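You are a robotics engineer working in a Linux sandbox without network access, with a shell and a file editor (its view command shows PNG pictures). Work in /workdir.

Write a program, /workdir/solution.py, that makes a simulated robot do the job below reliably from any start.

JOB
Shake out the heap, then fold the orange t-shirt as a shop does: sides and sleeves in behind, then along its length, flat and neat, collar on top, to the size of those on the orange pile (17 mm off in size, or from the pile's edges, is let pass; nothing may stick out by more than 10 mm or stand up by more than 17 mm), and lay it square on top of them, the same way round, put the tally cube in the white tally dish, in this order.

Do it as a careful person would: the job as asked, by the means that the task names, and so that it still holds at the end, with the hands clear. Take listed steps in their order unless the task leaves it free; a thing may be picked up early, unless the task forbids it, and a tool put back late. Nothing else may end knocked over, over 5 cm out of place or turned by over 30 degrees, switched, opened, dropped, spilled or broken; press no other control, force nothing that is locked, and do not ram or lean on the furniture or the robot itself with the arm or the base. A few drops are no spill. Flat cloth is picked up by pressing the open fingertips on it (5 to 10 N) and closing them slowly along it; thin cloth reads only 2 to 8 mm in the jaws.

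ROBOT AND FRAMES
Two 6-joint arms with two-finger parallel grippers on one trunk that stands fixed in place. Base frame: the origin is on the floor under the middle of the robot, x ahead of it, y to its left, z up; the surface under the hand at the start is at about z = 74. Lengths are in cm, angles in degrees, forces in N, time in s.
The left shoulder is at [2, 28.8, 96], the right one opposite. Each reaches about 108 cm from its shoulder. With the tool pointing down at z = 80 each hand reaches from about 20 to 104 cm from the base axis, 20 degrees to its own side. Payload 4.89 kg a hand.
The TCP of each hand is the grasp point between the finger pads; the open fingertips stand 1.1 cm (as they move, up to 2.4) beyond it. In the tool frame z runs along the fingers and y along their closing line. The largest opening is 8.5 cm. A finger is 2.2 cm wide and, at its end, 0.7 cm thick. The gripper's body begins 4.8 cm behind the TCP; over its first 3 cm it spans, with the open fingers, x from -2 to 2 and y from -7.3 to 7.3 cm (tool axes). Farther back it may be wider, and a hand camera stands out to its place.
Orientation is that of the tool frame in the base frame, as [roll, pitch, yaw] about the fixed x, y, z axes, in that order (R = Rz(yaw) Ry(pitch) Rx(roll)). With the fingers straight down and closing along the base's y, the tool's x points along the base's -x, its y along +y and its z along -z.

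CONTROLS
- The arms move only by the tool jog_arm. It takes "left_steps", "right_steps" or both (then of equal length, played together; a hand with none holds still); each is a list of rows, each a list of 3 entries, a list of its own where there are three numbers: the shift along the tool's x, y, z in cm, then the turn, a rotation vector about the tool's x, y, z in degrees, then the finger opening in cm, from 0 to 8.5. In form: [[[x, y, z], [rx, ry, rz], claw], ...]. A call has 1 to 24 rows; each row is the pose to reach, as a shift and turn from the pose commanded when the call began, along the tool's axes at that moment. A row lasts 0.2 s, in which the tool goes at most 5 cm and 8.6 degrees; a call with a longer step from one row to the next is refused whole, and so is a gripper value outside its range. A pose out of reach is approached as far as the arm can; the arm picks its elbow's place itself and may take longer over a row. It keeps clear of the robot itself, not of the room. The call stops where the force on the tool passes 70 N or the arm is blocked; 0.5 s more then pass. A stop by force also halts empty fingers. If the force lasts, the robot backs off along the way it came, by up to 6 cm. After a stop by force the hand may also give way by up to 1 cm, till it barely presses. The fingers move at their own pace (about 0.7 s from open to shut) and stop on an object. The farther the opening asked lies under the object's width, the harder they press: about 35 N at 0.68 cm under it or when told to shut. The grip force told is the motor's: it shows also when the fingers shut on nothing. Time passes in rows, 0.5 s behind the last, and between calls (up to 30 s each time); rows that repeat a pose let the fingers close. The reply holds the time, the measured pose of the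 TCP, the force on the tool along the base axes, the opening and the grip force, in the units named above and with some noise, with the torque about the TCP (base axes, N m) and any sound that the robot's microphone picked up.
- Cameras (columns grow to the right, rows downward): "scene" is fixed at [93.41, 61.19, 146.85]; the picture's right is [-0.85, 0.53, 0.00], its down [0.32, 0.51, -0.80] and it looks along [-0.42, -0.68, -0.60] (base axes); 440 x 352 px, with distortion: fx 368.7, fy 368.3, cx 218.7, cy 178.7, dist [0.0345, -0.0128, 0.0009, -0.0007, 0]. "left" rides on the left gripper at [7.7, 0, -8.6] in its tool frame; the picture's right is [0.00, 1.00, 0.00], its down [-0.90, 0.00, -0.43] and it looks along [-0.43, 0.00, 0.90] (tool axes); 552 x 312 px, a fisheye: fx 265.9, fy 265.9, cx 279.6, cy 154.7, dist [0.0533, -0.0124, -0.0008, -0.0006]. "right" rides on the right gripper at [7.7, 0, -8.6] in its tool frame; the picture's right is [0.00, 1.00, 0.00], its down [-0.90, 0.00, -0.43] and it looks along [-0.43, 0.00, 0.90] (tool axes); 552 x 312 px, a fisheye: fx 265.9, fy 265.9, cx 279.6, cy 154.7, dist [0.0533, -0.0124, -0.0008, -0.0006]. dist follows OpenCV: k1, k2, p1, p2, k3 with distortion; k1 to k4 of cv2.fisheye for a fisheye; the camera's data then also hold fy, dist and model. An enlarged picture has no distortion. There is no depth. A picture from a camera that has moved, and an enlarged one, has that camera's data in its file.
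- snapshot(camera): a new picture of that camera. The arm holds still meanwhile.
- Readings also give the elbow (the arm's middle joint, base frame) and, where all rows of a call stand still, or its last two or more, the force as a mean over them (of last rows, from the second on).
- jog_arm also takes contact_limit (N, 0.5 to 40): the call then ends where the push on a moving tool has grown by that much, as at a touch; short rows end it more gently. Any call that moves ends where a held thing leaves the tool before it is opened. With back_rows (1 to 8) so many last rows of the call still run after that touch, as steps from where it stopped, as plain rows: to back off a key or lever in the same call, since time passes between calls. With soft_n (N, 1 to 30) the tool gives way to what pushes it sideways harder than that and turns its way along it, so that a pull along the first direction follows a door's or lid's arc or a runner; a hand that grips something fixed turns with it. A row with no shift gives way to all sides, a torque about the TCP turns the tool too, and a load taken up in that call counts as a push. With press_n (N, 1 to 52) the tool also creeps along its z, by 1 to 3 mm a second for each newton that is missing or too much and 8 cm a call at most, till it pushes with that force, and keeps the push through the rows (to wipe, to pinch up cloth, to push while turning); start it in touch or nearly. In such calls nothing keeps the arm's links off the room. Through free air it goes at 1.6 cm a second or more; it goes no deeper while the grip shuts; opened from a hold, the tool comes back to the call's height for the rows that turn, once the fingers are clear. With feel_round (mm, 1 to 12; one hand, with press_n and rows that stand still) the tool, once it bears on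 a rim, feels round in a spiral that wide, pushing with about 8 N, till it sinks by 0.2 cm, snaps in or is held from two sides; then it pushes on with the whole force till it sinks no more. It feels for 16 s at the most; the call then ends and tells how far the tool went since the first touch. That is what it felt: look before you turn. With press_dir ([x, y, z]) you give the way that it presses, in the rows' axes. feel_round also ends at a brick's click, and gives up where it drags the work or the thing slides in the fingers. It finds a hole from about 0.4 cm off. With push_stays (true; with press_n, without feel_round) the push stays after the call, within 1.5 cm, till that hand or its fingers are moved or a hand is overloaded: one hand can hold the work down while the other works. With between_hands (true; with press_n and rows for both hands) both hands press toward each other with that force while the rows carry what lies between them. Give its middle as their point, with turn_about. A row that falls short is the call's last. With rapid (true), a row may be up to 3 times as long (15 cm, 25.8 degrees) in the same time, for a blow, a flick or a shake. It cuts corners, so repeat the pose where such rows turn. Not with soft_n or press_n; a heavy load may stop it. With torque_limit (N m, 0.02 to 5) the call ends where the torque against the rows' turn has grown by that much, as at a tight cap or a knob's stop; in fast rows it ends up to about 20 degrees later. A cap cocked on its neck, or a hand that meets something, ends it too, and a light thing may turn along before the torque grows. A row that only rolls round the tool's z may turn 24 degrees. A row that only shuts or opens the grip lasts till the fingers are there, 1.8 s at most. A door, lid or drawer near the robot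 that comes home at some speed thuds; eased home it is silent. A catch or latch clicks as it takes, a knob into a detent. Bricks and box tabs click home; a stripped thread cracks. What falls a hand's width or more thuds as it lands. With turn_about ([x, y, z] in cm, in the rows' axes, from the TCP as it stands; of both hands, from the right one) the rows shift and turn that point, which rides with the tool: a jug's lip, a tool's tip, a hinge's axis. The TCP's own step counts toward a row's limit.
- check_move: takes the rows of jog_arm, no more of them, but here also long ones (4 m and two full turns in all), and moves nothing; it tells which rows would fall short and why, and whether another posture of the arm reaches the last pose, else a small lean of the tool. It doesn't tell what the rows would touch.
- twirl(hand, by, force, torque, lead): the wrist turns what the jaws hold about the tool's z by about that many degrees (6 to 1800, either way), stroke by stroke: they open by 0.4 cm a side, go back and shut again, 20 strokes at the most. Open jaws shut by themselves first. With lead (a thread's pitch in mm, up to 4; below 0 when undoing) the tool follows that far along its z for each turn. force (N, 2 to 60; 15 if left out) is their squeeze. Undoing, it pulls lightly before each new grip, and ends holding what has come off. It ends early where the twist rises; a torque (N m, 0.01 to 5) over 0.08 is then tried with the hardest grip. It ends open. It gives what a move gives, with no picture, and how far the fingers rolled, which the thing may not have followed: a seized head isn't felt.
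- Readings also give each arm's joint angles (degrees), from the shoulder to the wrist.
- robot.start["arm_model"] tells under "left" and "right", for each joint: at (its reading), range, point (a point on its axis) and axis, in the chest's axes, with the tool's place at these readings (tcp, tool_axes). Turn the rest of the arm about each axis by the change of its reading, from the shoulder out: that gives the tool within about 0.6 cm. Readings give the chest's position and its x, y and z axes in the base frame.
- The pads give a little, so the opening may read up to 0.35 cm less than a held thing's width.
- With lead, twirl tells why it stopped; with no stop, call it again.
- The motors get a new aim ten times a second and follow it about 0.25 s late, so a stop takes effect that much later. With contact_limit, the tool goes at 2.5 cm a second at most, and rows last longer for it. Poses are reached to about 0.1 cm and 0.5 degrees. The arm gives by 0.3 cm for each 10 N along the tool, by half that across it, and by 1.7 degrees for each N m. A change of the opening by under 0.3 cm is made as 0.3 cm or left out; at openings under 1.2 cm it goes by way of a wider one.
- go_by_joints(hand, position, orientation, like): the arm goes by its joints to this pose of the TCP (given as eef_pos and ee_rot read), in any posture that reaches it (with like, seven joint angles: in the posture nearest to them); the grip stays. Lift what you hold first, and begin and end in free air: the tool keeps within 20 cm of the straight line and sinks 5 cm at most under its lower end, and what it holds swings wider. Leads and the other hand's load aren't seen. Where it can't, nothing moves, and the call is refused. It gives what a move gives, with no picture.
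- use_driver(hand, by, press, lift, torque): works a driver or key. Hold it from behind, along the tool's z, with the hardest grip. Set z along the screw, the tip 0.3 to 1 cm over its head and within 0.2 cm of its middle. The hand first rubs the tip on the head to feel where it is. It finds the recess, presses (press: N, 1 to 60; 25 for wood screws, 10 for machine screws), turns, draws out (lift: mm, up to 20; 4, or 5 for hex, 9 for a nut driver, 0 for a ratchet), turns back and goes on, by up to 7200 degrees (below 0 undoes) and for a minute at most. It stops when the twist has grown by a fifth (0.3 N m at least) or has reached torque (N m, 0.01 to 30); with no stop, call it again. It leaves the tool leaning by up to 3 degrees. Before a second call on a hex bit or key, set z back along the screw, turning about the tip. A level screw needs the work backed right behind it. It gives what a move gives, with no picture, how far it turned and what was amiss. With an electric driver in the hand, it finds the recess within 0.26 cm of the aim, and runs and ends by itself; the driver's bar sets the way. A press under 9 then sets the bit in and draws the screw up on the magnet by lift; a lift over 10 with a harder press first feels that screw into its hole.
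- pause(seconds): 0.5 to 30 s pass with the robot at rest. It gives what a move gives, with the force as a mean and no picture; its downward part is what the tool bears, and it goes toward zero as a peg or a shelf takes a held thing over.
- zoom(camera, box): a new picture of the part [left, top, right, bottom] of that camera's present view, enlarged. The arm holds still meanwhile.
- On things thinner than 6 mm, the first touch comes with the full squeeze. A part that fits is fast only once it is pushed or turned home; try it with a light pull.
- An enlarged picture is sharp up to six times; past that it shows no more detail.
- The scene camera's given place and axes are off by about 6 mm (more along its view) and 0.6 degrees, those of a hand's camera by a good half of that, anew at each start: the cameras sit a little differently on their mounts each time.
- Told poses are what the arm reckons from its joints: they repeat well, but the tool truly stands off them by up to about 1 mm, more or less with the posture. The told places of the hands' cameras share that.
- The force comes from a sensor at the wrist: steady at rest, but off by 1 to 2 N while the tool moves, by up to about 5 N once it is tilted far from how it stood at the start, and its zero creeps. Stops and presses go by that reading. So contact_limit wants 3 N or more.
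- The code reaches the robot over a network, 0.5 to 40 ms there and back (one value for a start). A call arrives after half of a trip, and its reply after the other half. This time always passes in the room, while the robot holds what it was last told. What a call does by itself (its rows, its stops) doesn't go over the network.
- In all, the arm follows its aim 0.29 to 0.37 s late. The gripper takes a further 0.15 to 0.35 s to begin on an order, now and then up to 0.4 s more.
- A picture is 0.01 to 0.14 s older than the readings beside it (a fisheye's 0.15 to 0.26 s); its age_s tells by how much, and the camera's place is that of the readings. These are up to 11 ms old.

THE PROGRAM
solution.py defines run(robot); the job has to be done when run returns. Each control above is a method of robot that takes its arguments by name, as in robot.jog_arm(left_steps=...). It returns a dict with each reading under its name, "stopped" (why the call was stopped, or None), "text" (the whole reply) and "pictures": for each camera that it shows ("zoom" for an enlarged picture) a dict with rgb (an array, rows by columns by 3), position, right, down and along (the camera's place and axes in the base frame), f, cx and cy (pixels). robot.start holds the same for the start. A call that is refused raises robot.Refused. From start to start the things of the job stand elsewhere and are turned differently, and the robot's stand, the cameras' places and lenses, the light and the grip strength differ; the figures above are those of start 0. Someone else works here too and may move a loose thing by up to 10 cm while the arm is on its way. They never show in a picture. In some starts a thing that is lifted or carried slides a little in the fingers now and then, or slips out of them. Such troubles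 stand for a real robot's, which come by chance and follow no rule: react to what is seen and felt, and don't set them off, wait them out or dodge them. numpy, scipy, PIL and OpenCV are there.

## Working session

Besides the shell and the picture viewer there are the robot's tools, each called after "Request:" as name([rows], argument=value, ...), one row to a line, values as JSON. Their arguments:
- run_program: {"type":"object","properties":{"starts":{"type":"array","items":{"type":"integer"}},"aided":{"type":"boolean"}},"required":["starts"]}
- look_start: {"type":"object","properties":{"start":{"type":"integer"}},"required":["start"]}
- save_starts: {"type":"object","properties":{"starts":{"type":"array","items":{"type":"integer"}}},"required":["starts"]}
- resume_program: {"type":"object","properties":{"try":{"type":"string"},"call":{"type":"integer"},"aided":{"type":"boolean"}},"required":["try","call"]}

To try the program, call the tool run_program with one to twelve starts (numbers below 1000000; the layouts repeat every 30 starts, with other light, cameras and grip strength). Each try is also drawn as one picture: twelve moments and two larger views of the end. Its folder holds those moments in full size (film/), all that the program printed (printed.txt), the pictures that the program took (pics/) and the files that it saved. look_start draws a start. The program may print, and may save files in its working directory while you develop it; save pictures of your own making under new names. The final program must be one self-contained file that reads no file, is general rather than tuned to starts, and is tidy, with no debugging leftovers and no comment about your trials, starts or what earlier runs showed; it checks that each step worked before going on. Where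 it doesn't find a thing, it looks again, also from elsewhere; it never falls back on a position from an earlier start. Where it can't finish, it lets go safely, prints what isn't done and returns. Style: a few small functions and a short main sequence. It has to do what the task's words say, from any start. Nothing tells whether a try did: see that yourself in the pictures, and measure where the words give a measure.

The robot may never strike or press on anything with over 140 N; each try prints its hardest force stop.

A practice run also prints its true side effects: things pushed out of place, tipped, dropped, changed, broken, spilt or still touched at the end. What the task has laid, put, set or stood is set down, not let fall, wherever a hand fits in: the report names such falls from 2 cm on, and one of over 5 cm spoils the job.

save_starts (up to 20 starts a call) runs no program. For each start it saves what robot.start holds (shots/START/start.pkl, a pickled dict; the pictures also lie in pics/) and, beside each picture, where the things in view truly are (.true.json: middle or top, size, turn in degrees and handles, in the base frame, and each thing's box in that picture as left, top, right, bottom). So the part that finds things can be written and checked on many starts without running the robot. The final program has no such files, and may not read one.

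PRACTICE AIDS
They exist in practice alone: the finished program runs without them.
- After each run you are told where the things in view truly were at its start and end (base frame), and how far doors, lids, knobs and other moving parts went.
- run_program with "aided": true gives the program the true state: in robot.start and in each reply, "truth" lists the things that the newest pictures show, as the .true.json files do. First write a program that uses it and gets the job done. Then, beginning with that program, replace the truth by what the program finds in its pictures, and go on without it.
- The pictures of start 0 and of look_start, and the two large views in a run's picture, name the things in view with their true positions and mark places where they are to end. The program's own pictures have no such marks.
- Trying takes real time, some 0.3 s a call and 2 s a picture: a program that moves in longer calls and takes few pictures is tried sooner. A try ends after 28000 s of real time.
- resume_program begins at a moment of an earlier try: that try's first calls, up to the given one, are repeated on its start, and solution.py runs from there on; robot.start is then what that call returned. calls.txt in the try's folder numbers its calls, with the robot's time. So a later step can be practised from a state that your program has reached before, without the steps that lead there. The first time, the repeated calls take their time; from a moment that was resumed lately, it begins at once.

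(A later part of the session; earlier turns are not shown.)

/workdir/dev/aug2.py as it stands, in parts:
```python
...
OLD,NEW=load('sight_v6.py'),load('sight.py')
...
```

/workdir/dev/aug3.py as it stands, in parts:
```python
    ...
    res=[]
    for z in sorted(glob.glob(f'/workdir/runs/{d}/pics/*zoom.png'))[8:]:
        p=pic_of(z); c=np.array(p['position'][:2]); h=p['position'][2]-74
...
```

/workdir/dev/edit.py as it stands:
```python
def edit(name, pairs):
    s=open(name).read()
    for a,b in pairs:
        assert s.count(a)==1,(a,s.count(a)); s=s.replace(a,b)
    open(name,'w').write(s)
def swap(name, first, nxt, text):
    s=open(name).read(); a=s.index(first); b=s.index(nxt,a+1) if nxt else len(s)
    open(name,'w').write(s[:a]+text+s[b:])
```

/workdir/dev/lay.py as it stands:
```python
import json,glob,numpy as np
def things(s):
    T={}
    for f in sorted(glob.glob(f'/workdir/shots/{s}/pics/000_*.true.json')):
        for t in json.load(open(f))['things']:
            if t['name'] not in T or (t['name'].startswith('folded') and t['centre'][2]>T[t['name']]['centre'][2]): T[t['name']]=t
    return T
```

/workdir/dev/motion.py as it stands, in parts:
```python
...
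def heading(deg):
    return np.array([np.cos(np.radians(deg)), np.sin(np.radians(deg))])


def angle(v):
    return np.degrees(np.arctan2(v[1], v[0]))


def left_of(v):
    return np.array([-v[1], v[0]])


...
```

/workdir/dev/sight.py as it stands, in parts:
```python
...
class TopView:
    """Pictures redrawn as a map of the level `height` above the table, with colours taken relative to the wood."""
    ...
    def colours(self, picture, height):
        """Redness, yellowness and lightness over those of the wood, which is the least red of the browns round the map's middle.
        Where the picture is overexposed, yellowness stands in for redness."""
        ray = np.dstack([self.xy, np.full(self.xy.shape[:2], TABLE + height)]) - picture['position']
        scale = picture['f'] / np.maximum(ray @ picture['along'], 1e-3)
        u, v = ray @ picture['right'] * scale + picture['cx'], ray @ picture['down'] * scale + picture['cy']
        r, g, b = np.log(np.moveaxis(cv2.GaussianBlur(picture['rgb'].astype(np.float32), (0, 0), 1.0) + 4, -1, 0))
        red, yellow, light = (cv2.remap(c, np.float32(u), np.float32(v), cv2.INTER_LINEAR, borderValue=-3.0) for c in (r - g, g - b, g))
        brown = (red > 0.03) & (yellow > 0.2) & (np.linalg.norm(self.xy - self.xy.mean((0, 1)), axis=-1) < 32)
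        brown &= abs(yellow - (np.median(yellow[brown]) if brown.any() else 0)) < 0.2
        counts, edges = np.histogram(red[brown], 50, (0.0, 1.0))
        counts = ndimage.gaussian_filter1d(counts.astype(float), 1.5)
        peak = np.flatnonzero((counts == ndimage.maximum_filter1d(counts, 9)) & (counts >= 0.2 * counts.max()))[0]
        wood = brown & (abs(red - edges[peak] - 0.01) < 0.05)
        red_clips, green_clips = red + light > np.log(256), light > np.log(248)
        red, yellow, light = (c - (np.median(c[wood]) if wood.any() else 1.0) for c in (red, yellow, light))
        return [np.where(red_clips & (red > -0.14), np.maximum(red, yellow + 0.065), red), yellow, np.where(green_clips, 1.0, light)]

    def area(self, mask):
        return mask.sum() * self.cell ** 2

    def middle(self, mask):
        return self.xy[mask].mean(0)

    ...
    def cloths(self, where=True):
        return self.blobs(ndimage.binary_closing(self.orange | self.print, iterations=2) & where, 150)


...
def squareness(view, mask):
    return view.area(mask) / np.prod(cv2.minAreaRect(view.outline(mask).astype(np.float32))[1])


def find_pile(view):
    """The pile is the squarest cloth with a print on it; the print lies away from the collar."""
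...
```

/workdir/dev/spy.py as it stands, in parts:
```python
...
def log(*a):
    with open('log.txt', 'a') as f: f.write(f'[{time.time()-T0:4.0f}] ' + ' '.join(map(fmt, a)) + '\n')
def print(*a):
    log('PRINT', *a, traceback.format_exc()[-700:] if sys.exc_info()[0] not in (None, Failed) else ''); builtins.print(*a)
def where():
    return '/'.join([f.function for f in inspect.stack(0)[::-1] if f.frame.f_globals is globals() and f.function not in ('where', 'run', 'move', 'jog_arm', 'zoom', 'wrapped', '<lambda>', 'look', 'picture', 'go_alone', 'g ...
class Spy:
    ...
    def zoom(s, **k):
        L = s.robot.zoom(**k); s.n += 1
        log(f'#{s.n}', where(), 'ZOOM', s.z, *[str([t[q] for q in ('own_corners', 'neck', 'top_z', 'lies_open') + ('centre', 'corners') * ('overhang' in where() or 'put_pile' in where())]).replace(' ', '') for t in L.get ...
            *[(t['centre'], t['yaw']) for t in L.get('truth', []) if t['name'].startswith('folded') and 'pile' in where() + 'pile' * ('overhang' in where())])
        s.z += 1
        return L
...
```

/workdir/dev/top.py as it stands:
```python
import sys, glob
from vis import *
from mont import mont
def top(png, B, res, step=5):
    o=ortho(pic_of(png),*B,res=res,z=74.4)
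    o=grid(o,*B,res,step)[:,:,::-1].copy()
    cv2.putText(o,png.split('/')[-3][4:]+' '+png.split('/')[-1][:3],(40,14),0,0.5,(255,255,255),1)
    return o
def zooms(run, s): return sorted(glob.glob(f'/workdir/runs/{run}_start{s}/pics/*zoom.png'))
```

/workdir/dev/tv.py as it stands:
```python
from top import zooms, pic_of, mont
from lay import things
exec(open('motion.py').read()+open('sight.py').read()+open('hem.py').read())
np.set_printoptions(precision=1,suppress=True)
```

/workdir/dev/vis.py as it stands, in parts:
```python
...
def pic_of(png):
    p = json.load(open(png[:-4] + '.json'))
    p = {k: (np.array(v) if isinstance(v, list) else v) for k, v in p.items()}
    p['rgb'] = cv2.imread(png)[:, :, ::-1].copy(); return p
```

```bash
cd /workdir/dev; cat > t5.py <<'E'
exec(open('tv.py').read())
import glob
ims=[]
for s in (2003,2005,2008):
    d=f'/workdir/runs/039_start{s}'; T=things(s%30)['folded orange t-shirt']
    z=sorted(glob.glob(d+'/pics/*zoom.png'))[8]; p=pic_of(z)
    b=find_pile(TopView([p],p['position'][:2],28,4.2)); print(T,b.middle,angle(b.up),b.length,b.width,p['position'])
    up=heading(T['yaw']+90); c=b.middle
    res=0.055; g=np.arange(-14,14,res); U,N=np.meshgrid(-g,-g,indexing='ij')
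    xy=c+U[...,None]*up+N[...,None]*left_of(up)
    ray=np.dstack([xy,np.full(U.shape,77.3)])-p['position']; sc=p['f']/(ray@p['along'])
    im=cv2.remap(p['rgb'],np.float32(ray@p['right']*sc+p['cx']),np.float32(ray@p['down']*sc+p['cy']),cv2.INTER_CUBIC)[:,:,::-1].copy()
    px=lambda u,n:(int((14-n)/res),int((14-u)/res))
    cv2.rectangle(im,px(11.45,9.45),px(-11.45,-9.45),(255,255,255),1); cv2.rectangle(im,px(11,9),px(-11,-9),(255,0,0),1); ims.append(im)
cv2.imwrite('/workdir/m.png',np.hstack(ims))
E
python3 t5.py
```

```text
{'name': 'folded orange t-shirt', 'centre': [60.7, -35.2, 77.1], 'size': [18.9, 22.9, 2.1], 'yaw': -96.0, 'tilt': 0, 'foot_top_z': [76.1, 78.2], 'box': [-9, 94, 57, 195]} [ 60.7 -35.1] -6.2243329739922535 21.375415557070852 17.40176482543892 [ 60.8 -35.1 117. ]
{'name': 'folded orange t-shirt', 'centre': [52.8, -13.5, 77.1], 'size': [18.9, 22.9, 2.1], 'yaw': -88.0, 'tilt': 0, 'foot_top_z': [76.1, 78.2], 'box': [-36, 58, 29, 164]} [ 53.1 -13.5] 1.8599281588817191 20.993831308421754 17.009228013382398 [ 53.4 -14.2 117. ]
{'name': 'folded orange t-shirt', 'centre': [44.8, -26.0, 77.1], 'size': [18.9, 22.9, 2.1], 'yaw': -90.0, 'tilt': 0, 'foot_top_z': [76.1, 78.2], 'box': [-35, 2, 43, 136]} [ 44.4 -25.9] -0.3520296342506367 21.56110605375941 17.530315029461576 [ 44.8 -25.7 117. ]
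```

View /workdir/m.png

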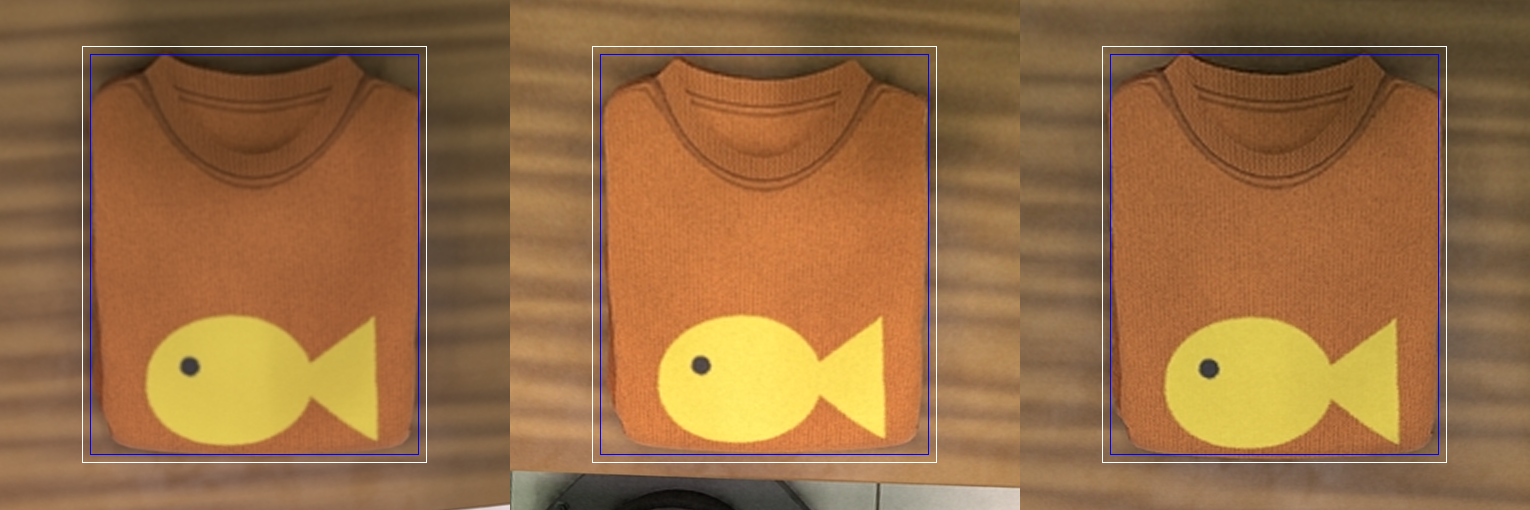

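```bash
cd /workdir/dev && cat motion.py sight.py hem.py hands.py job.py > ../solution.py && cd .. && python3 -c "import solution" && grep -n "spy\|truth\|open(" solution.py; diff solution.py dev/final_v1.py; cp solution.py dev/final_v2.py
```

```text
532c532
<     pushed = arms.move({hand: poses[2:-2]}, speed=2)
---
>     pushed = arms.move({hand: poses[2:-2]})
835c835
<     for _ in range(6):
---
>     for _ in range(3):
```

Request:
run_program(starts=[2002,2011,2012,2013,2014,2015,2016,2017,2018,2019,2020,2021])

```text
start 2002: the program ran to its end; ended at 343 s after 151 calls; force stops 0; side effects: none; picture: runs/042_start2002/film.png
truly, at the start (base frame, cm): orange t-shirt middle [63.5, -3.5, 77.2], its own corners (two of the hem, then the upper outer ends) [[70.9, -6.2, 74.1], [63.9, -4.1, 74.1], [62.7, 7.5, 74.1], [65.6, -12.7, 74.1]], the middle of its top edge [56.6, 1.8, 74.5], 20% lying open; tally cube middle [57.6, 20.7, 75.2], turned 88.0 degrees; white tally dish top [83.1, -69.8, 74.3], turned -11.0 degrees; folded orange t-shirt middle [58.9, -58.8, 77.1], turned -66.0 degrees; folded orange t-shirt middle [59.7, -58.2, 75.0], turned -68.0 degrees
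truly, at the end (base frame, cm): orange t-shirt middle [57.3, -59.4, 79.4], its own corners (two of the hem, then the upper outer ends) [[63.6, -51.9, 78.7], [65.7, -60.1, 78.7], [64.2, -62.7, 79.5], [55.9, -55.5, 79.1]], the middle of its top edge [68.5, -54.1, 78.3], 30% lying open; tally cube middle [83.2, -69.7, 75.9], turned 90.0 degrees; white tally dish top [83.1, -69.8, 74.3], turned -11.0 degrees; white tally dish middle [83.1, -69.8, 75.7], turned -11.0 degrees; folded orange t-shirt middle [58.4, -58.7, 77.1], turned -67.0 degrees; folded orange t-shirt middle [59.2, -58.4, 75.0], turned -69.0 degrees

start 2011: the program ran to its end; ended at 350 s after 159 calls; force stops 0; side effects: none; picture: runs/042_start2011/film.png
truly, at the start (base frame, cm): orange t-shirt middle [85.4, 5.0, 77.2], its own corners (two of the hem, then the upper outer ends) [[93.1, 3.0, 74.1], [86.0, 4.5, 74.1], [83.8, 16.0, 74.1], [88.3, -4.0, 74.1]], the middle of its top edge [78.2, 9.7, 74.5], 21% lying open; tally cube middle [70.9, 38.3, 75.2], turned 91.0 degrees; white tally dish top [96.4, -49.2, 74.3], turned 29.0 degrees; folded orange t-shirt middle [71.3, -33.9, 77.1], turned -107.0 degrees; folded orange t-shirt middle [72.3, -33.7, 75.0], turned -109.0 degrees; white tally dish middle [96.4, -49.2, 75.7], turned 29.0 degrees
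truly, at the end (base frame, cm): orange t-shirt middle [69.9, -33.3, 79.3], its own corners (two of the hem, then the upper outer ends) [[80.4, -25.2, 76.8], [72.4, -39.2, 79.2], [70.9, -40.9, 79.5], [77.6, -36.3, 78.3]], the middle of its top edge [81.6, -38.8, 77.9], 32% lying open; tally cube middle [96.6, -49.1, 75.9], turned 90.0 degrees; white tally dish top [96.4, -49.2, 74.3], turned 29.0 degrees; white tally dish middle [96.4, -49.2, 75.7], turned 29.0 degrees; folded orange t-shirt middle [70.8, -33.7, 77.1], turned -108.0 degrees; folded orange t-shirt middle [71.6, -33.8, 75.0], turned -110.0 degrees

start 2012: the program ran to its end; ended at 361 s after 162 calls; force stops 0; side effects: none; picture: runs/042_start2012/film.png
truly, at the start (base frame, cm): orange t-shirt middle [71.8, 3.8, 77.2], its own corners (two of the hem, then the upper outer ends) [[79.7, 2.8, 74.1], [72.4, 3.3, 74.1], [68.8, 14.5, 74.1], [75.8, -4.7, 74.1]], the middle of its top edge [64.0, 7.6, 74.5], 20% lying open; tally cube middle [69.7, 40.2, 75.2], turned 109.0 degrees; white tally dish top [97.2, -49.0, 74.3], turned -6.0 degrees; folded orange t-shirt middle [73.2, -40.1, 77.1], turned -101.0 degrees; folded orange t-shirt middle [74.2, -40.3, 75.0], turned -103.0 degrees
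truly, at the end (base frame, cm): orange t-shirt middle [71.4, -40.3, 79.5], its own corners (two of the hem, then the upper outer ends) [[80.2, -39.3, 79.2], [77.4, -45.8, 79.2], [73.8, -47.7, 80.2], [74.0, -40.5, 78.8]], the middle of its top edge [83.2, -43.6, 78.3], 29% lying open; tally cube middle [97.7, -48.8, 75.9], turned 109.0 degrees; white tally dish top [97.2, -49.0, 74.3], turned -6.0 degrees; white tally dish middle [97.2, -49.0, 75.7], turned -6.0 degrees; folded orange t-shirt middle [72.9, -39.9, 77.1], turned -103.0 degrees; folded orange t-shirt middle [73.7, -40.4, 75.0], turned -104.0 degrees

start 2013: the program ran to its end; ended at 323 s after 147 calls; force stops 0; side effects: none; picture: runs/042_start2013/film.png
truly, at the start (base frame, cm): orange t-shirt middle [63.4, 9.8, 77.2], its own corners (two of the hem, then the upper outer ends) [[71.3, 10.5, 74.1], [64.1, 9.4, 74.1], [58.2, 19.5, 74.1], [69.1, 2.2, 74.1]], the middle of its top edge [55.0, 11.7, 74.5], 20% lying open; tally cube middle [62.5, 39.8, 75.2], turned 75.0 degrees; white tally dish top [87.1, -53.8, 74.3], turned 20.0 degrees; folded orange t-shirt middle [61.4, -40.3, 77.1], turned -85.0 degrees; folded orange t-shirt middle [62.6, -39.5, 75.0], turned -87.0 degrees
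truly, at the end (base frame, cm): orange t-shirt middle [60.2, -40.7, 79.5], its own corners (two of the hem, then the upper outer ends) [[68.5, -36.0, 79.2], [67.8, -44.7, 78.5], [65.6, -47.0, 79.7], [60.2, -38.7, 78.7]], the middle of its top edge [72.1, -37.9, 78.3], 28% lying open; tally cube middle [87.0, -53.7, 75.9], turned 74.0 degrees; white tally dish top [87.1, -53.8, 74.3], turned 20.0 degrees; white tally dish middle [87.1, -53.8, 75.7], turned 20.0 degrees; folded orange t-shirt middle [61.4, -40.3, 77.1], turned -85.0 degrees; folded orange t-shirt middle [62.6, -39.5, 75.0], turned -87.0 degrees

start 2014: the program ran to its end; ended at 313 s after 139 calls; force stops 0; side effects: none; picture: runs/042_start2014/film.png
truly, at the start (base frame, cm): orange t-shirt middle [63.0, -21.9, 77.2], its own corners (two of the hem, then the upper outer ends) [[70.7, -23.9, 74.1], [63.6, -22.4, 74.1], [61.5, -10.9, 74.1], [65.8, -30.9, 74.1]], the middle of its top edge [55.8, -17.1, 74.5], 21% lying open; tally cube middle [55.5, 13.4, 75.2], turned 95.0 degrees; white tally dish top [78.3, -78.9, 74.3], turned 1.0 degrees; folded orange t-shirt middle [61.9, -59.9, 77.1], turned -95.0 degrees; folded orange t-shirt middle [62.9, -60.1, 75.0], turned -98.0 degrees
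truly, at the end (base frame, cm): orange t-shirt middle [60.0, -60.1, 79.5], its own corners (two of the hem, then the upper outer ends) [[69.5, -56.7, 78.6], [67.3, -64.5, 78.7], [62.2, -66.4, 80.3], [62.2, -56.4, 79.1]], the middle of its top edge [71.9, -61.8, 78.3], 28% lying open; tally cube middle [78.4, -78.7, 75.9], turned 90.0 degrees; white tally dish top [78.3, -78.9, 74.3], turned 1.0 degrees; white tally dish middle [78.3, -78.9, 75.7], turned 1.0 degrees; folded orange t-shirt middle [61.7, -59.9, 77.1], turned -97.0 degrees; folded orange t-shirt middle [62.5, -60.4, 75.0], turned -98.0 degrees

start 2015: the program ran to its end; ended at 323 s after 147 calls; force stops 0; side effects: none; picture: runs/042_start2015/film.png
truly, at the start (base frame, cm): orange t-shirt middle [47.2, 6.9, 77.2], its own corners (two of the hem, then the upper outer ends) [[54.8, 9.0, 74.1], [47.9, 6.7, 74.1], [40.3, 15.6, 74.1], [54.1, 0.5, 74.1]], the middle of its top edge [38.6, 7.4, 74.5], 21% lying open; tally cube middle [44.9, 40.8, 75.2], turned 119.0 degrees; white tally dish top [71.8, -47.6, 74.3], turned -18.0 degrees; folded orange t-shirt middle [45.5, -32.0, 77.1], turned -79.0 degrees; folded orange t-shirt middle [46.6, -30.8, 75.0], turned -82.0 degrees
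truly, at the end (base frame, cm): orange t-shirt middle [43.7, -32.5, 79.4], its own corners (two of the hem, then the upper outer ends) [[49.8, -27.3, 78.6], [50.8, -35.3, 78.6], [49.6, -38.2, 79.4], [44.4, -29.0, 79.5]], the middle of its top edge [56.1, -29.5, 78.3], 29% lying open; tally cube middle [71.6, -47.9, 75.9], turned 116.0 degrees; white tally dish top [71.8, -47.6, 74.3], turned -18.0 degrees; white tally dish middle [71.8, -47.6, 75.7], turned -18.0 degrees; folded orange t-shirt middle [45.5, -32.0, 77.1], turned -79.0 degrees

start 2016: the program ran to its end; ended at 319 s after 152 calls; force stops 0; side effects: none; picture: runs/042_start2016/film.png
truly, at the start (base frame, cm): orange t-shirt middle [44.2, 8.8, 77.2], its own corners (two of the hem, then the upper outer ends) [[52.1, 9.0, 74.1], [44.8, 8.4, 74.1], [39.6, 18.8, 74.1], [49.4, 0.9, 74.1]], the middle of its top edge [35.9, 11.3, 74.5], 20% lying open; tally cube middle [34.6, 43.8, 75.2], turned 89.0 degrees; white tally dish top [59.1, -50.0, 74.3], turned -1.0 degrees; white tally dish middle [59.1, -50.0, 75.7], turned -1.0 degrees; folded orange t-shirt middle [41.3, -29.3, 77.1], turned -70.0 degrees; folded orange t-shirt middle [42.2, -28.3, 75.0], turned -73.0 degrees
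truly, at the end (base frame, cm): orange t-shirt middle [40.5, -30.0, 79.4], its own corners (two of the hem, then the upper outer ends) [[46.4, -22.8, 78.9], [49.7, -33.5, 78.8], [44.5, -34.0, 79.2], [39.6, -25.3, 79.1]], the middle of its top edge [52.2, -26.9, 78.1], 29% lying open; tally cube middle [58.9, -50.0, 75.9], turned 90.0 degrees; white tally dish top [59.1, -50.1, 74.3], turned -1.0 degrees; white tally dish middle [59.1, -50.1, 75.7], turned -1.0 degrees; folded orange t-shirt middle [40.7, -29.2, 77.1], turned -71.0 degrees; folded orange t-shirt middle [41.6, -28.6, 75.0], turned -73.0 degrees

start 2017: the program ran to its end; ended at 243 s after 110 calls; force stops 0; side effects: none; picture: runs/042_start2017/film.png
truly, at the start (base frame, cm): orange t-shirt middle [54.4, 17.3, 77.2], its own corners (two of the hem, then the upper outer ends) [[61.9, 14.8, 74.1], [54.9, 16.7, 74.1], [53.5, 28.4, 74.1], [56.6, 8.2, 74.1]], the middle of its top edge [47.5, 22.6, 74.5], 21% lying open; tally cube middle [40.0, 50.3, 75.2], turned 101.0 degrees; white tally dish top [66.4, -46.1, 74.3], turned 8.0 degrees; folded orange t-shirt middle [46.6, -26.0, 77.1], turned -98.0 degrees; folded orange t-shirt middle [47.6, -26.3, 75.0], turned -100.0 degrees
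truly, at the end (base frame, cm): orange t-shirt middle [45.4, -25.7, 79.5], its own corners (two of the hem, then the upper outer ends) [[54.4, -21.7, 79.1], [53.7, -30.7, 78.5], [46.3, -32.6, 79.6], [47.0, -20.6, 79.0]], the middle of its top edge [56.9, -27.3, 78.3], 28% lying open; tally cube middle [40.0, 50.3, 75.2], turned 101.0 degrees; white tally dish top [66.4, -46.1, 74.3], turned 8.0 degrees; folded orange t-shirt middle [46.6, -26.0, 77.1], turned -98.0 degrees; folded orange t-shirt middle [47.6, -26.3, 75.0], turned -100.0 degrees; white tally dish middle [66.4, -46.1, 75.7], turned 8.0 degrees
Not done: folding the shirt and laying it on the pile (the shirt does not lie square on the pile)
Not done: putting the cube in the dish

start 2018: the program ran to its end; ended at 375 s after 162 calls; force stops 0; side effects: none; picture: runs/042_start2018/film.png
truly, at the start (base frame, cm): orange t-shirt middle [67.3, 43.9, 77.2], its own corners (two of the hem, then the upper outer ends) [[75.1, 45.5, 74.1], [68.1, 43.6, 74.1], [61.0, 52.9, 74.1], [73.9, 37.1, 74.1]], the middle of its top edge [58.7, 44.8, 74.5], 21% lying open; tally cube middle [53.9, 70.9, 75.2], turned 94.0 degrees; white tally dish top [80.0, -14.7, 74.3], turned -29.0 degrees; folded orange t-shirt middle [56.6, 1.0, 77.1], turned -97.0 degrees; folded orange t-shirt middle [57.6, 0.7, 75.0], turned -99.0 degrees; white tally dish middle [80.0, -14.7, 75.7], turned -29.0 degrees
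truly, at the end (base frame, cm): orange t-shirt middle [54.6, 1.0, 79.4], its own corners (two of the hem, then the upper outer ends) [[64.4, 3.7, 78.7], [62.6, -4.3, 78.6], [58.5, -6.2, 80.0], [55.5, 4.1, 79.7]], the middle of its top edge [66.2, -0.6, 78.3], 28% lying open; tally cube middle [79.8, -14.7, 75.9], turned 90.0 degrees; white tally dish top [80.0, -14.7, 74.3], turned -29.0 degrees; white tally dish middle [80.0, -14.7, 75.7], turned -29.0 degrees; folded orange t-shirt middle [55.9, 0.5, 77.1], turned -97.0 degrees; folded orange t-shirt middle [56.8, 0.0, 75.0], turned -99.0 degrees

start 2019: the program ran to its end; ended at 301 s after 137 calls; force stops 0; side effects: none; picture: runs/042_start2019/film.png
truly, at the start (base frame, cm): orange t-shirt middle [60.3, 12.9, 77.2], its own corners (two of the hem, then the upper outer ends) [[68.2, 11.9, 74.1], [60.9, 12.4, 74.1], [57.4, 23.6, 74.1], [64.2, 4.3, 74.1]], the middle of its top edge [52.6, 16.8, 74.5], 21% lying open; tally cube middle [52.4, 50.4, 75.2], turned 69.0 degrees; white tally dish top [76.1, -46.5, 74.3], turned -3.0 degrees; folded orange t-shirt middle [57.3, -25.0, 77.1], turned -105.0 degrees; folded orange t-shirt middle [58.3, -24.9, 75.0], turned -108.0 degrees
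truly, at the end (base frame, cm): orange t-shirt middle [55.7, -24.6, 79.5], its own corners (two of the hem, then the upper outer ends) [[63.0, -22.6, 78.8], [59.9, -29.3, 78.3], [57.8, -31.7, 79.9], [58.1, -22.4, 79.0]], the middle of its top edge [68.0, -28.2, 78.3], 29% lying open; tally cube middle [75.8, -46.4, 75.9], turned 71.0 degrees; white tally dish top [76.1, -46.5, 74.3], turned -3.0 degrees; white tally dish middle [76.1, -46.5, 75.7], turned -3.0 degrees; folded orange t-shirt middle [57.3, -25.0, 77.1], turned -105.0 degrees; folded orange t-shirt middle [58.3, -24.9, 75.0], turned -108.0 degrees

start 2020: the program ran to its end; ended at 343 s after 160 calls; force stops 0; side effects: none; picture: runs/042_start2020/film.png
truly, at the start (base frame, cm): orange t-shirt middle [70.5, -6.1, 77.2], its own corners (two of the hem, then the upper outer ends) [[77.5, -2.4, 74.1], [71.3, -6.1, 74.1], [62.0, 0.9, 74.1], [78.7, -10.8, 74.1]], the middle of its top edge [62.0, -7.5, 74.5], 20% lying open; tally cube middle [60.5, 30.6, 75.2], turned 66.0 degrees; white tally dish top [88.0, -59.0, 74.3], turned -1.0 degrees; folded orange t-shirt middle [64.0, -48.0, 77.1], turned -95.0 degrees; folded orange t-shirt middle [65.0, -48.2, 75.0], turned -98.0 degrees
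truly, at the end (base frame, cm): orange t-shirt middle [62.1, -48.1, 79.4], its own corners (two of the hem, then the upper outer ends) [[70.3, -45.0, 78.8], [69.6, -53.6, 78.6], [63.1, -55.5, 79.3], [64.2, -44.9, 79.2]], the middle of its top edge [74.0, -49.8, 78.3], 29% lying open; tally cube middle [88.0, -59.2, 75.9], turned 63.0 degrees; white tally dish top [88.0, -59.0, 74.3], turned -1.0 degrees; white tally dish middle [88.0, -59.0, 75.7], turned -1.0 degrees; folded orange t-shirt middle [63.6, -47.8, 77.1], turned -96.0 degrees; folded orange t-shirt middle [64.4, -48.4, 75.0], turned -98.0 degrees

start 2021: the program ran to its end; ended at 301 s after 139 calls; force stops 0; side effects: none; picture: runs/042_start2021/film.png
truly, at the start (base frame, cm): orange t-shirt middle [65.7, -1.8, 77.2], its own corners (two of the hem, then the upper outer ends) [[73.6, -1.3, 74.1], [66.4, -2.2, 74.1], [60.7, 8.0, 74.1], [71.2, -9.5, 74.1]], the middle of its top edge [57.3, 0.4, 74.5], 20% lying open; tally cube middle [59.8, 30.4, 75.2], turned 96.0 degrees; white tally dish top [78.1, -62.3, 74.3], turned 13.0 degrees; folded orange t-shirt middle [56.2, -41.7, 77.1], turned -74.0 degrees; folded orange t-shirt middle [57.1, -40.5, 75.0], turned -76.0 degrees
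truly, at the end (base frame, cm): orange t-shirt middle [55.1, -41.8, 79.4], its own corners (two of the hem, then the upper outer ends) [[61.4, -34.6, 78.9], [65.5, -47.0, 78.7], [63.4, -45.4, 79.6], [54.6, -38.4, 79.3]], the middle of its top edge [66.1, -37.2, 78.3], 30% lying open; tally cube middle [77.7, -62.4, 75.9], turned 98.0 degrees; white tally dish top [78.1, -62.3, 74.3], turned 13.0 degrees; white tally dish middle [78.1, -62.3, 75.7], turned 13.0 degrees; folded orange t-shirt middle [56.2, -41.7, 77.1], turned -74.0 degrees; folded orange t-shirt middle [57.1, -40.5, 75.0], turned -76.0 degrees
```

```bash
cd /workdir/dev; python3 un.py 042
```

```text
/042_start2002 size 23.5 x 18.6  off -0.0 -0.1  turn 1.6  u -11.8..11.9 n -9.6..9.7
/042_start2011 size 24.6 x 20.0  off -0.3 -0.1  turn 2.4  u -12.6..12.1 n -10.3..11.0
/042_start2012 size 23.2 x 18.8  off -0.2 -0.4  turn -0.5  u -11.9..11.7 n -10.4..9.4
/042_start2013 size 23.8 x 18.8  off 0.3 -0.3  turn 2.1  u -11.8..12.5 n -10.1..9.5
/042_start2014 size 23.1 x 17.9  off -0.3 -0.2  turn -1.5  u -11.9..11.3 n -9.8..9.0
/042_start2015 size 24.4 x 18.3  off -0.3 -0.0  turn -0.8  u -12.5..12.1 n -9.5..9.5
/042_start2016 size 23.3 x 18.7  off 0.5 -0.7  turn -1.5  u -11.2..12.4 n -10.6..9.1
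/workdir/runs/042_start2017 no stack seen
/042_start2018 size 22.6 x 18.2  off -0.2 -0.1  turn 0.1  u -11.6..11.4 n -9.5..9.6
/042_start2019 size 24.4 x 18.2  off -0.1 -0.2  turn -2.6  u -12.4..12.2 n -9.8..9.4
/042_start2020 size 23.0 x 18.1  off -0.1 -0.4  turn -1.6  u -11.7..11.5 n -9.8..9.0
/042_start2021 size 23.8 x 19.3  off -0.1 0.2  turn 1.5  u -12.4..12.1 n -10.5..10.5
```

View /workdir/m.png

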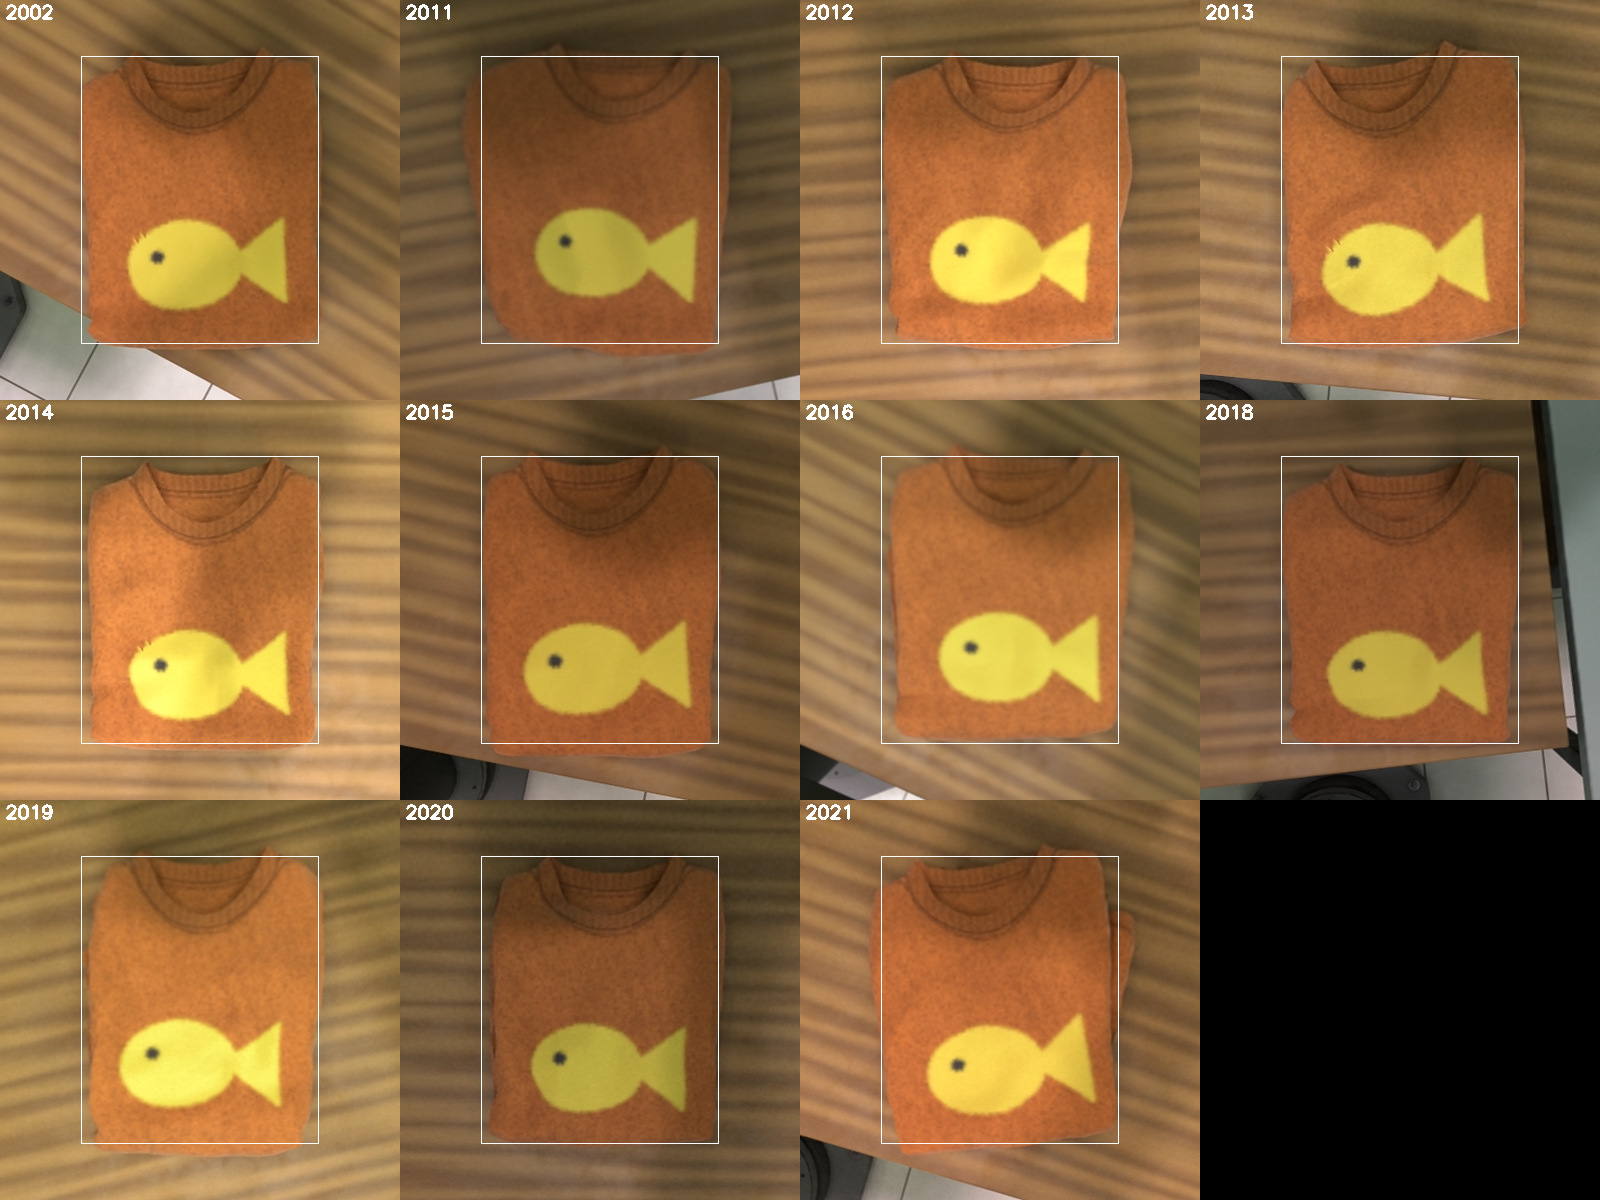

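```bash
cd /workdir/dev; cat > t6.py <<'E'
exec(open('tv.py').read())
import glob
z=sorted(glob.glob('/workdir/runs/042_start2017/pics/*zoom.png'))
ims=[]
for f in (z[8],z[-1]):
    p=pic_of(f); v=TopView([p],(46.6,-26),28,5.7); print(f,find_pile(v),[(v.area(m),v.area(m&v.print),squareness(v,m)) for m in v.cloths()])
    g=lambda x: cv2.resize(np.dstack([np.clip(x,0,255).astype(np.uint8)]*3),(400,400))
    ims.append(np.hstack([cv2.resize(p['rgb'][:,:,::-1],(400,400)),g(128+500*v.red),g(128+300*v.yellow),g(v.orange*255+v.print*128)]))
cv2.imwrite('/workdir/m.png',np.vstack(ims))
E
python3 t6.py
```

```text
/workdir/runs/042_start2017/pics/025_zoom.png Box(middle=array([ 46.9, -26.1]), up=array([ 1. , -0.1]), length=np.float64(20.405151662557316), width=np.float64(16.594575618268088)) [(np.float64(323.03249999999997), np.float64(57.059999999999995), np.float64(0.9204220611690044))]
/workdir/runs/042_start2017/pics/136_zoom.png None [(np.float64(390.195), np.float64(27.584999999999997), np.float64(0.9140238092945602))]
```

View /workdir/m.png

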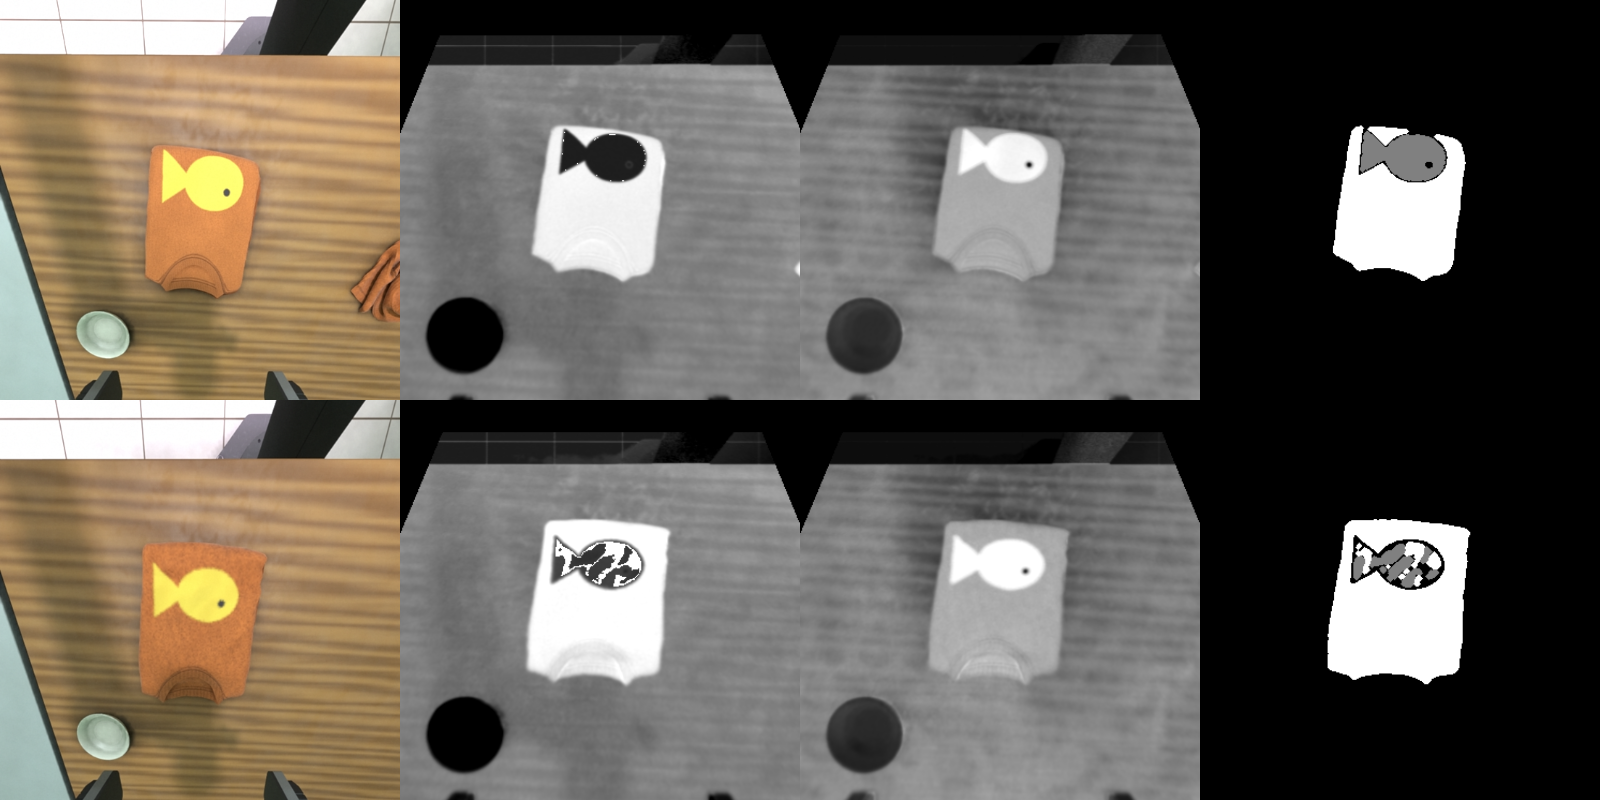

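```bash
cd /workdir/dev
cat > /tmp/e.py <<'E'
from edit import *
edit('sight.py', [("""        red_clips, green_clips = red + light > np.log(256), light > np.log(248)
        red, yellow, light = (c - (np.median(c[wood]) if wood.any() else 1.0) for c in (red, yellow, light))
        return [np.where(red_clips & (red > -0.14), np.maximum(red, yellow + 0.065), red), yellow, np.where(green_clips, 1.0, light)]
""", """        red_clips, green_clips = red + light > np.log(256), light > np.log(248)
        red, yellow, light = (c - (np.median(c[wood]) if wood.any() else 1.0) for c in (red, yellow, light))
        bleached = red_clips & (red > -0.14) & (yellow < 0.26)
        return [np.where(bleached, np.maximum(red, yellow + 0.065), red), yellow, np.where(green_clips, 1.0, light)]
""")])
E
PYTHONPATH=. python3 /tmp/e.py; python3 t6.py
cat > reg.py <<'E'
exec(open('aug2.py').read().split("def one")[0])
def one(d):
    out=[]
    zs=sorted(glob.glob(d+'/pics/*zoom.png'))
    for z in zs[2:]:
        p=pic_of(z)
        if (p['rgb'][...,0]>=250)[(p['rgb'][...,2]<200)].sum()<300: continue
        c=np.array(p['position'][:2]); a,b=(ns['TopView']([p],c,26,3.0,0.2) for ns in (OLD,NEW))
        e=a.area(a.orange^b.orange),a.area(a.print&~b.print),a.area(b.print&~a.print)
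        if max(e)>5: out.append(f'{z[14:]} orange {e[0]:.0f} print lost {e[1]:.0f} gained {e[2]:.0f}')
    return out
if __name__=='__main__':
    ds=[d for d in sorted(glob.glob('/workdir/runs/03[13589]_*')+glob.glob('/workdir/runs/042_*')) if '1337' not in d]
    with Pool(2) as P:
        for o in P.imap(one,ds):
            for l in o: print(l)
E
time python3 reg.py
```

```text
/workdir/runs/042_start2017/pics/025_zoom.png Box(middle=array([ 46.9, -26.1]), up=array([ 1. , -0.1]), length=np.float64(20.406063237433877), width=np.float64(16.59457561826808)) [(np.float64(323.235), np.float64(57.802499999999995), np.float64(0.9209990479037347))]
/workdir/runs/042_start2017/pics/136_zoom.png Box(middle=array([ 46.7, -26.3]), up=array([ 1. , -0.1]), length=np.float64(22.70498461954582), width=np.float64(18.02135683001371)) [(np.float64(390.195), np.float64(58.5225), np.float64(0.9140238092945602))]
039_start2010/pics/117_zoom.png orange 14 print lost 0 gained 0
real	0m19.368s
user	0m34.076s
sys	0m2.284s
```

```bash
cd /workdir/dev; cat > seq.py <<'E'
# all views of the shirt on the table, as maps
exec(open('tv.py').read())
import glob,sys
rows=[]
for d in sys.argv[1:]:
    ims=[]
    for z in sorted(glob.glob(f'/workdir/runs/{d}/pics/*zoom.png'))[9:]:
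        p=pic_of(z); c=np.array(p['position'][:2])
        if not 74+45<p['position'][2]<74+49: continue
        v=TopView([p],c,30,0.6); m=v.cloths()
        m=[k for k in m if v.area(k&v.print)<30]
        if not m: continue
        c=v.middle(max(m,key=np.sum))
        res=0.17; g=np.arange(-27,27,res); U,N=np.meshgrid(-g,-g,indexing='ij')
        ray=np.dstack([c[0]+U,c[1]+N,np.full(U.shape,74.6)])-p['position']; s=p['f']/(ray@p['along'])
        im=cv2.remap(p['rgb'],np.float32(ray@p['right']*s+p['cx']),np.float32(ray@p['down']*s+p['cy']),cv2.INTER_LINEAR)[:,:,::-1]
        im=np.clip(im*(130/np.median(im[...,2].clip(1))*1.3),0,255).astype(np.uint8).copy()
        cv2.putText(im,d[-4:]+' '+z[-12:-9],(5,18),0,0.6,(255,255,255),2); ims.append(im)
    rows.append(np.hstack(([ims[0]*0]*6+ims)[-6:]))
cv2.imwrite('/workdir/m.png',np.vstack(rows))
E
python3 seq.py 042_start2011 042_start2021 042_start2015 042_start2019
```

```text
(no output)
```

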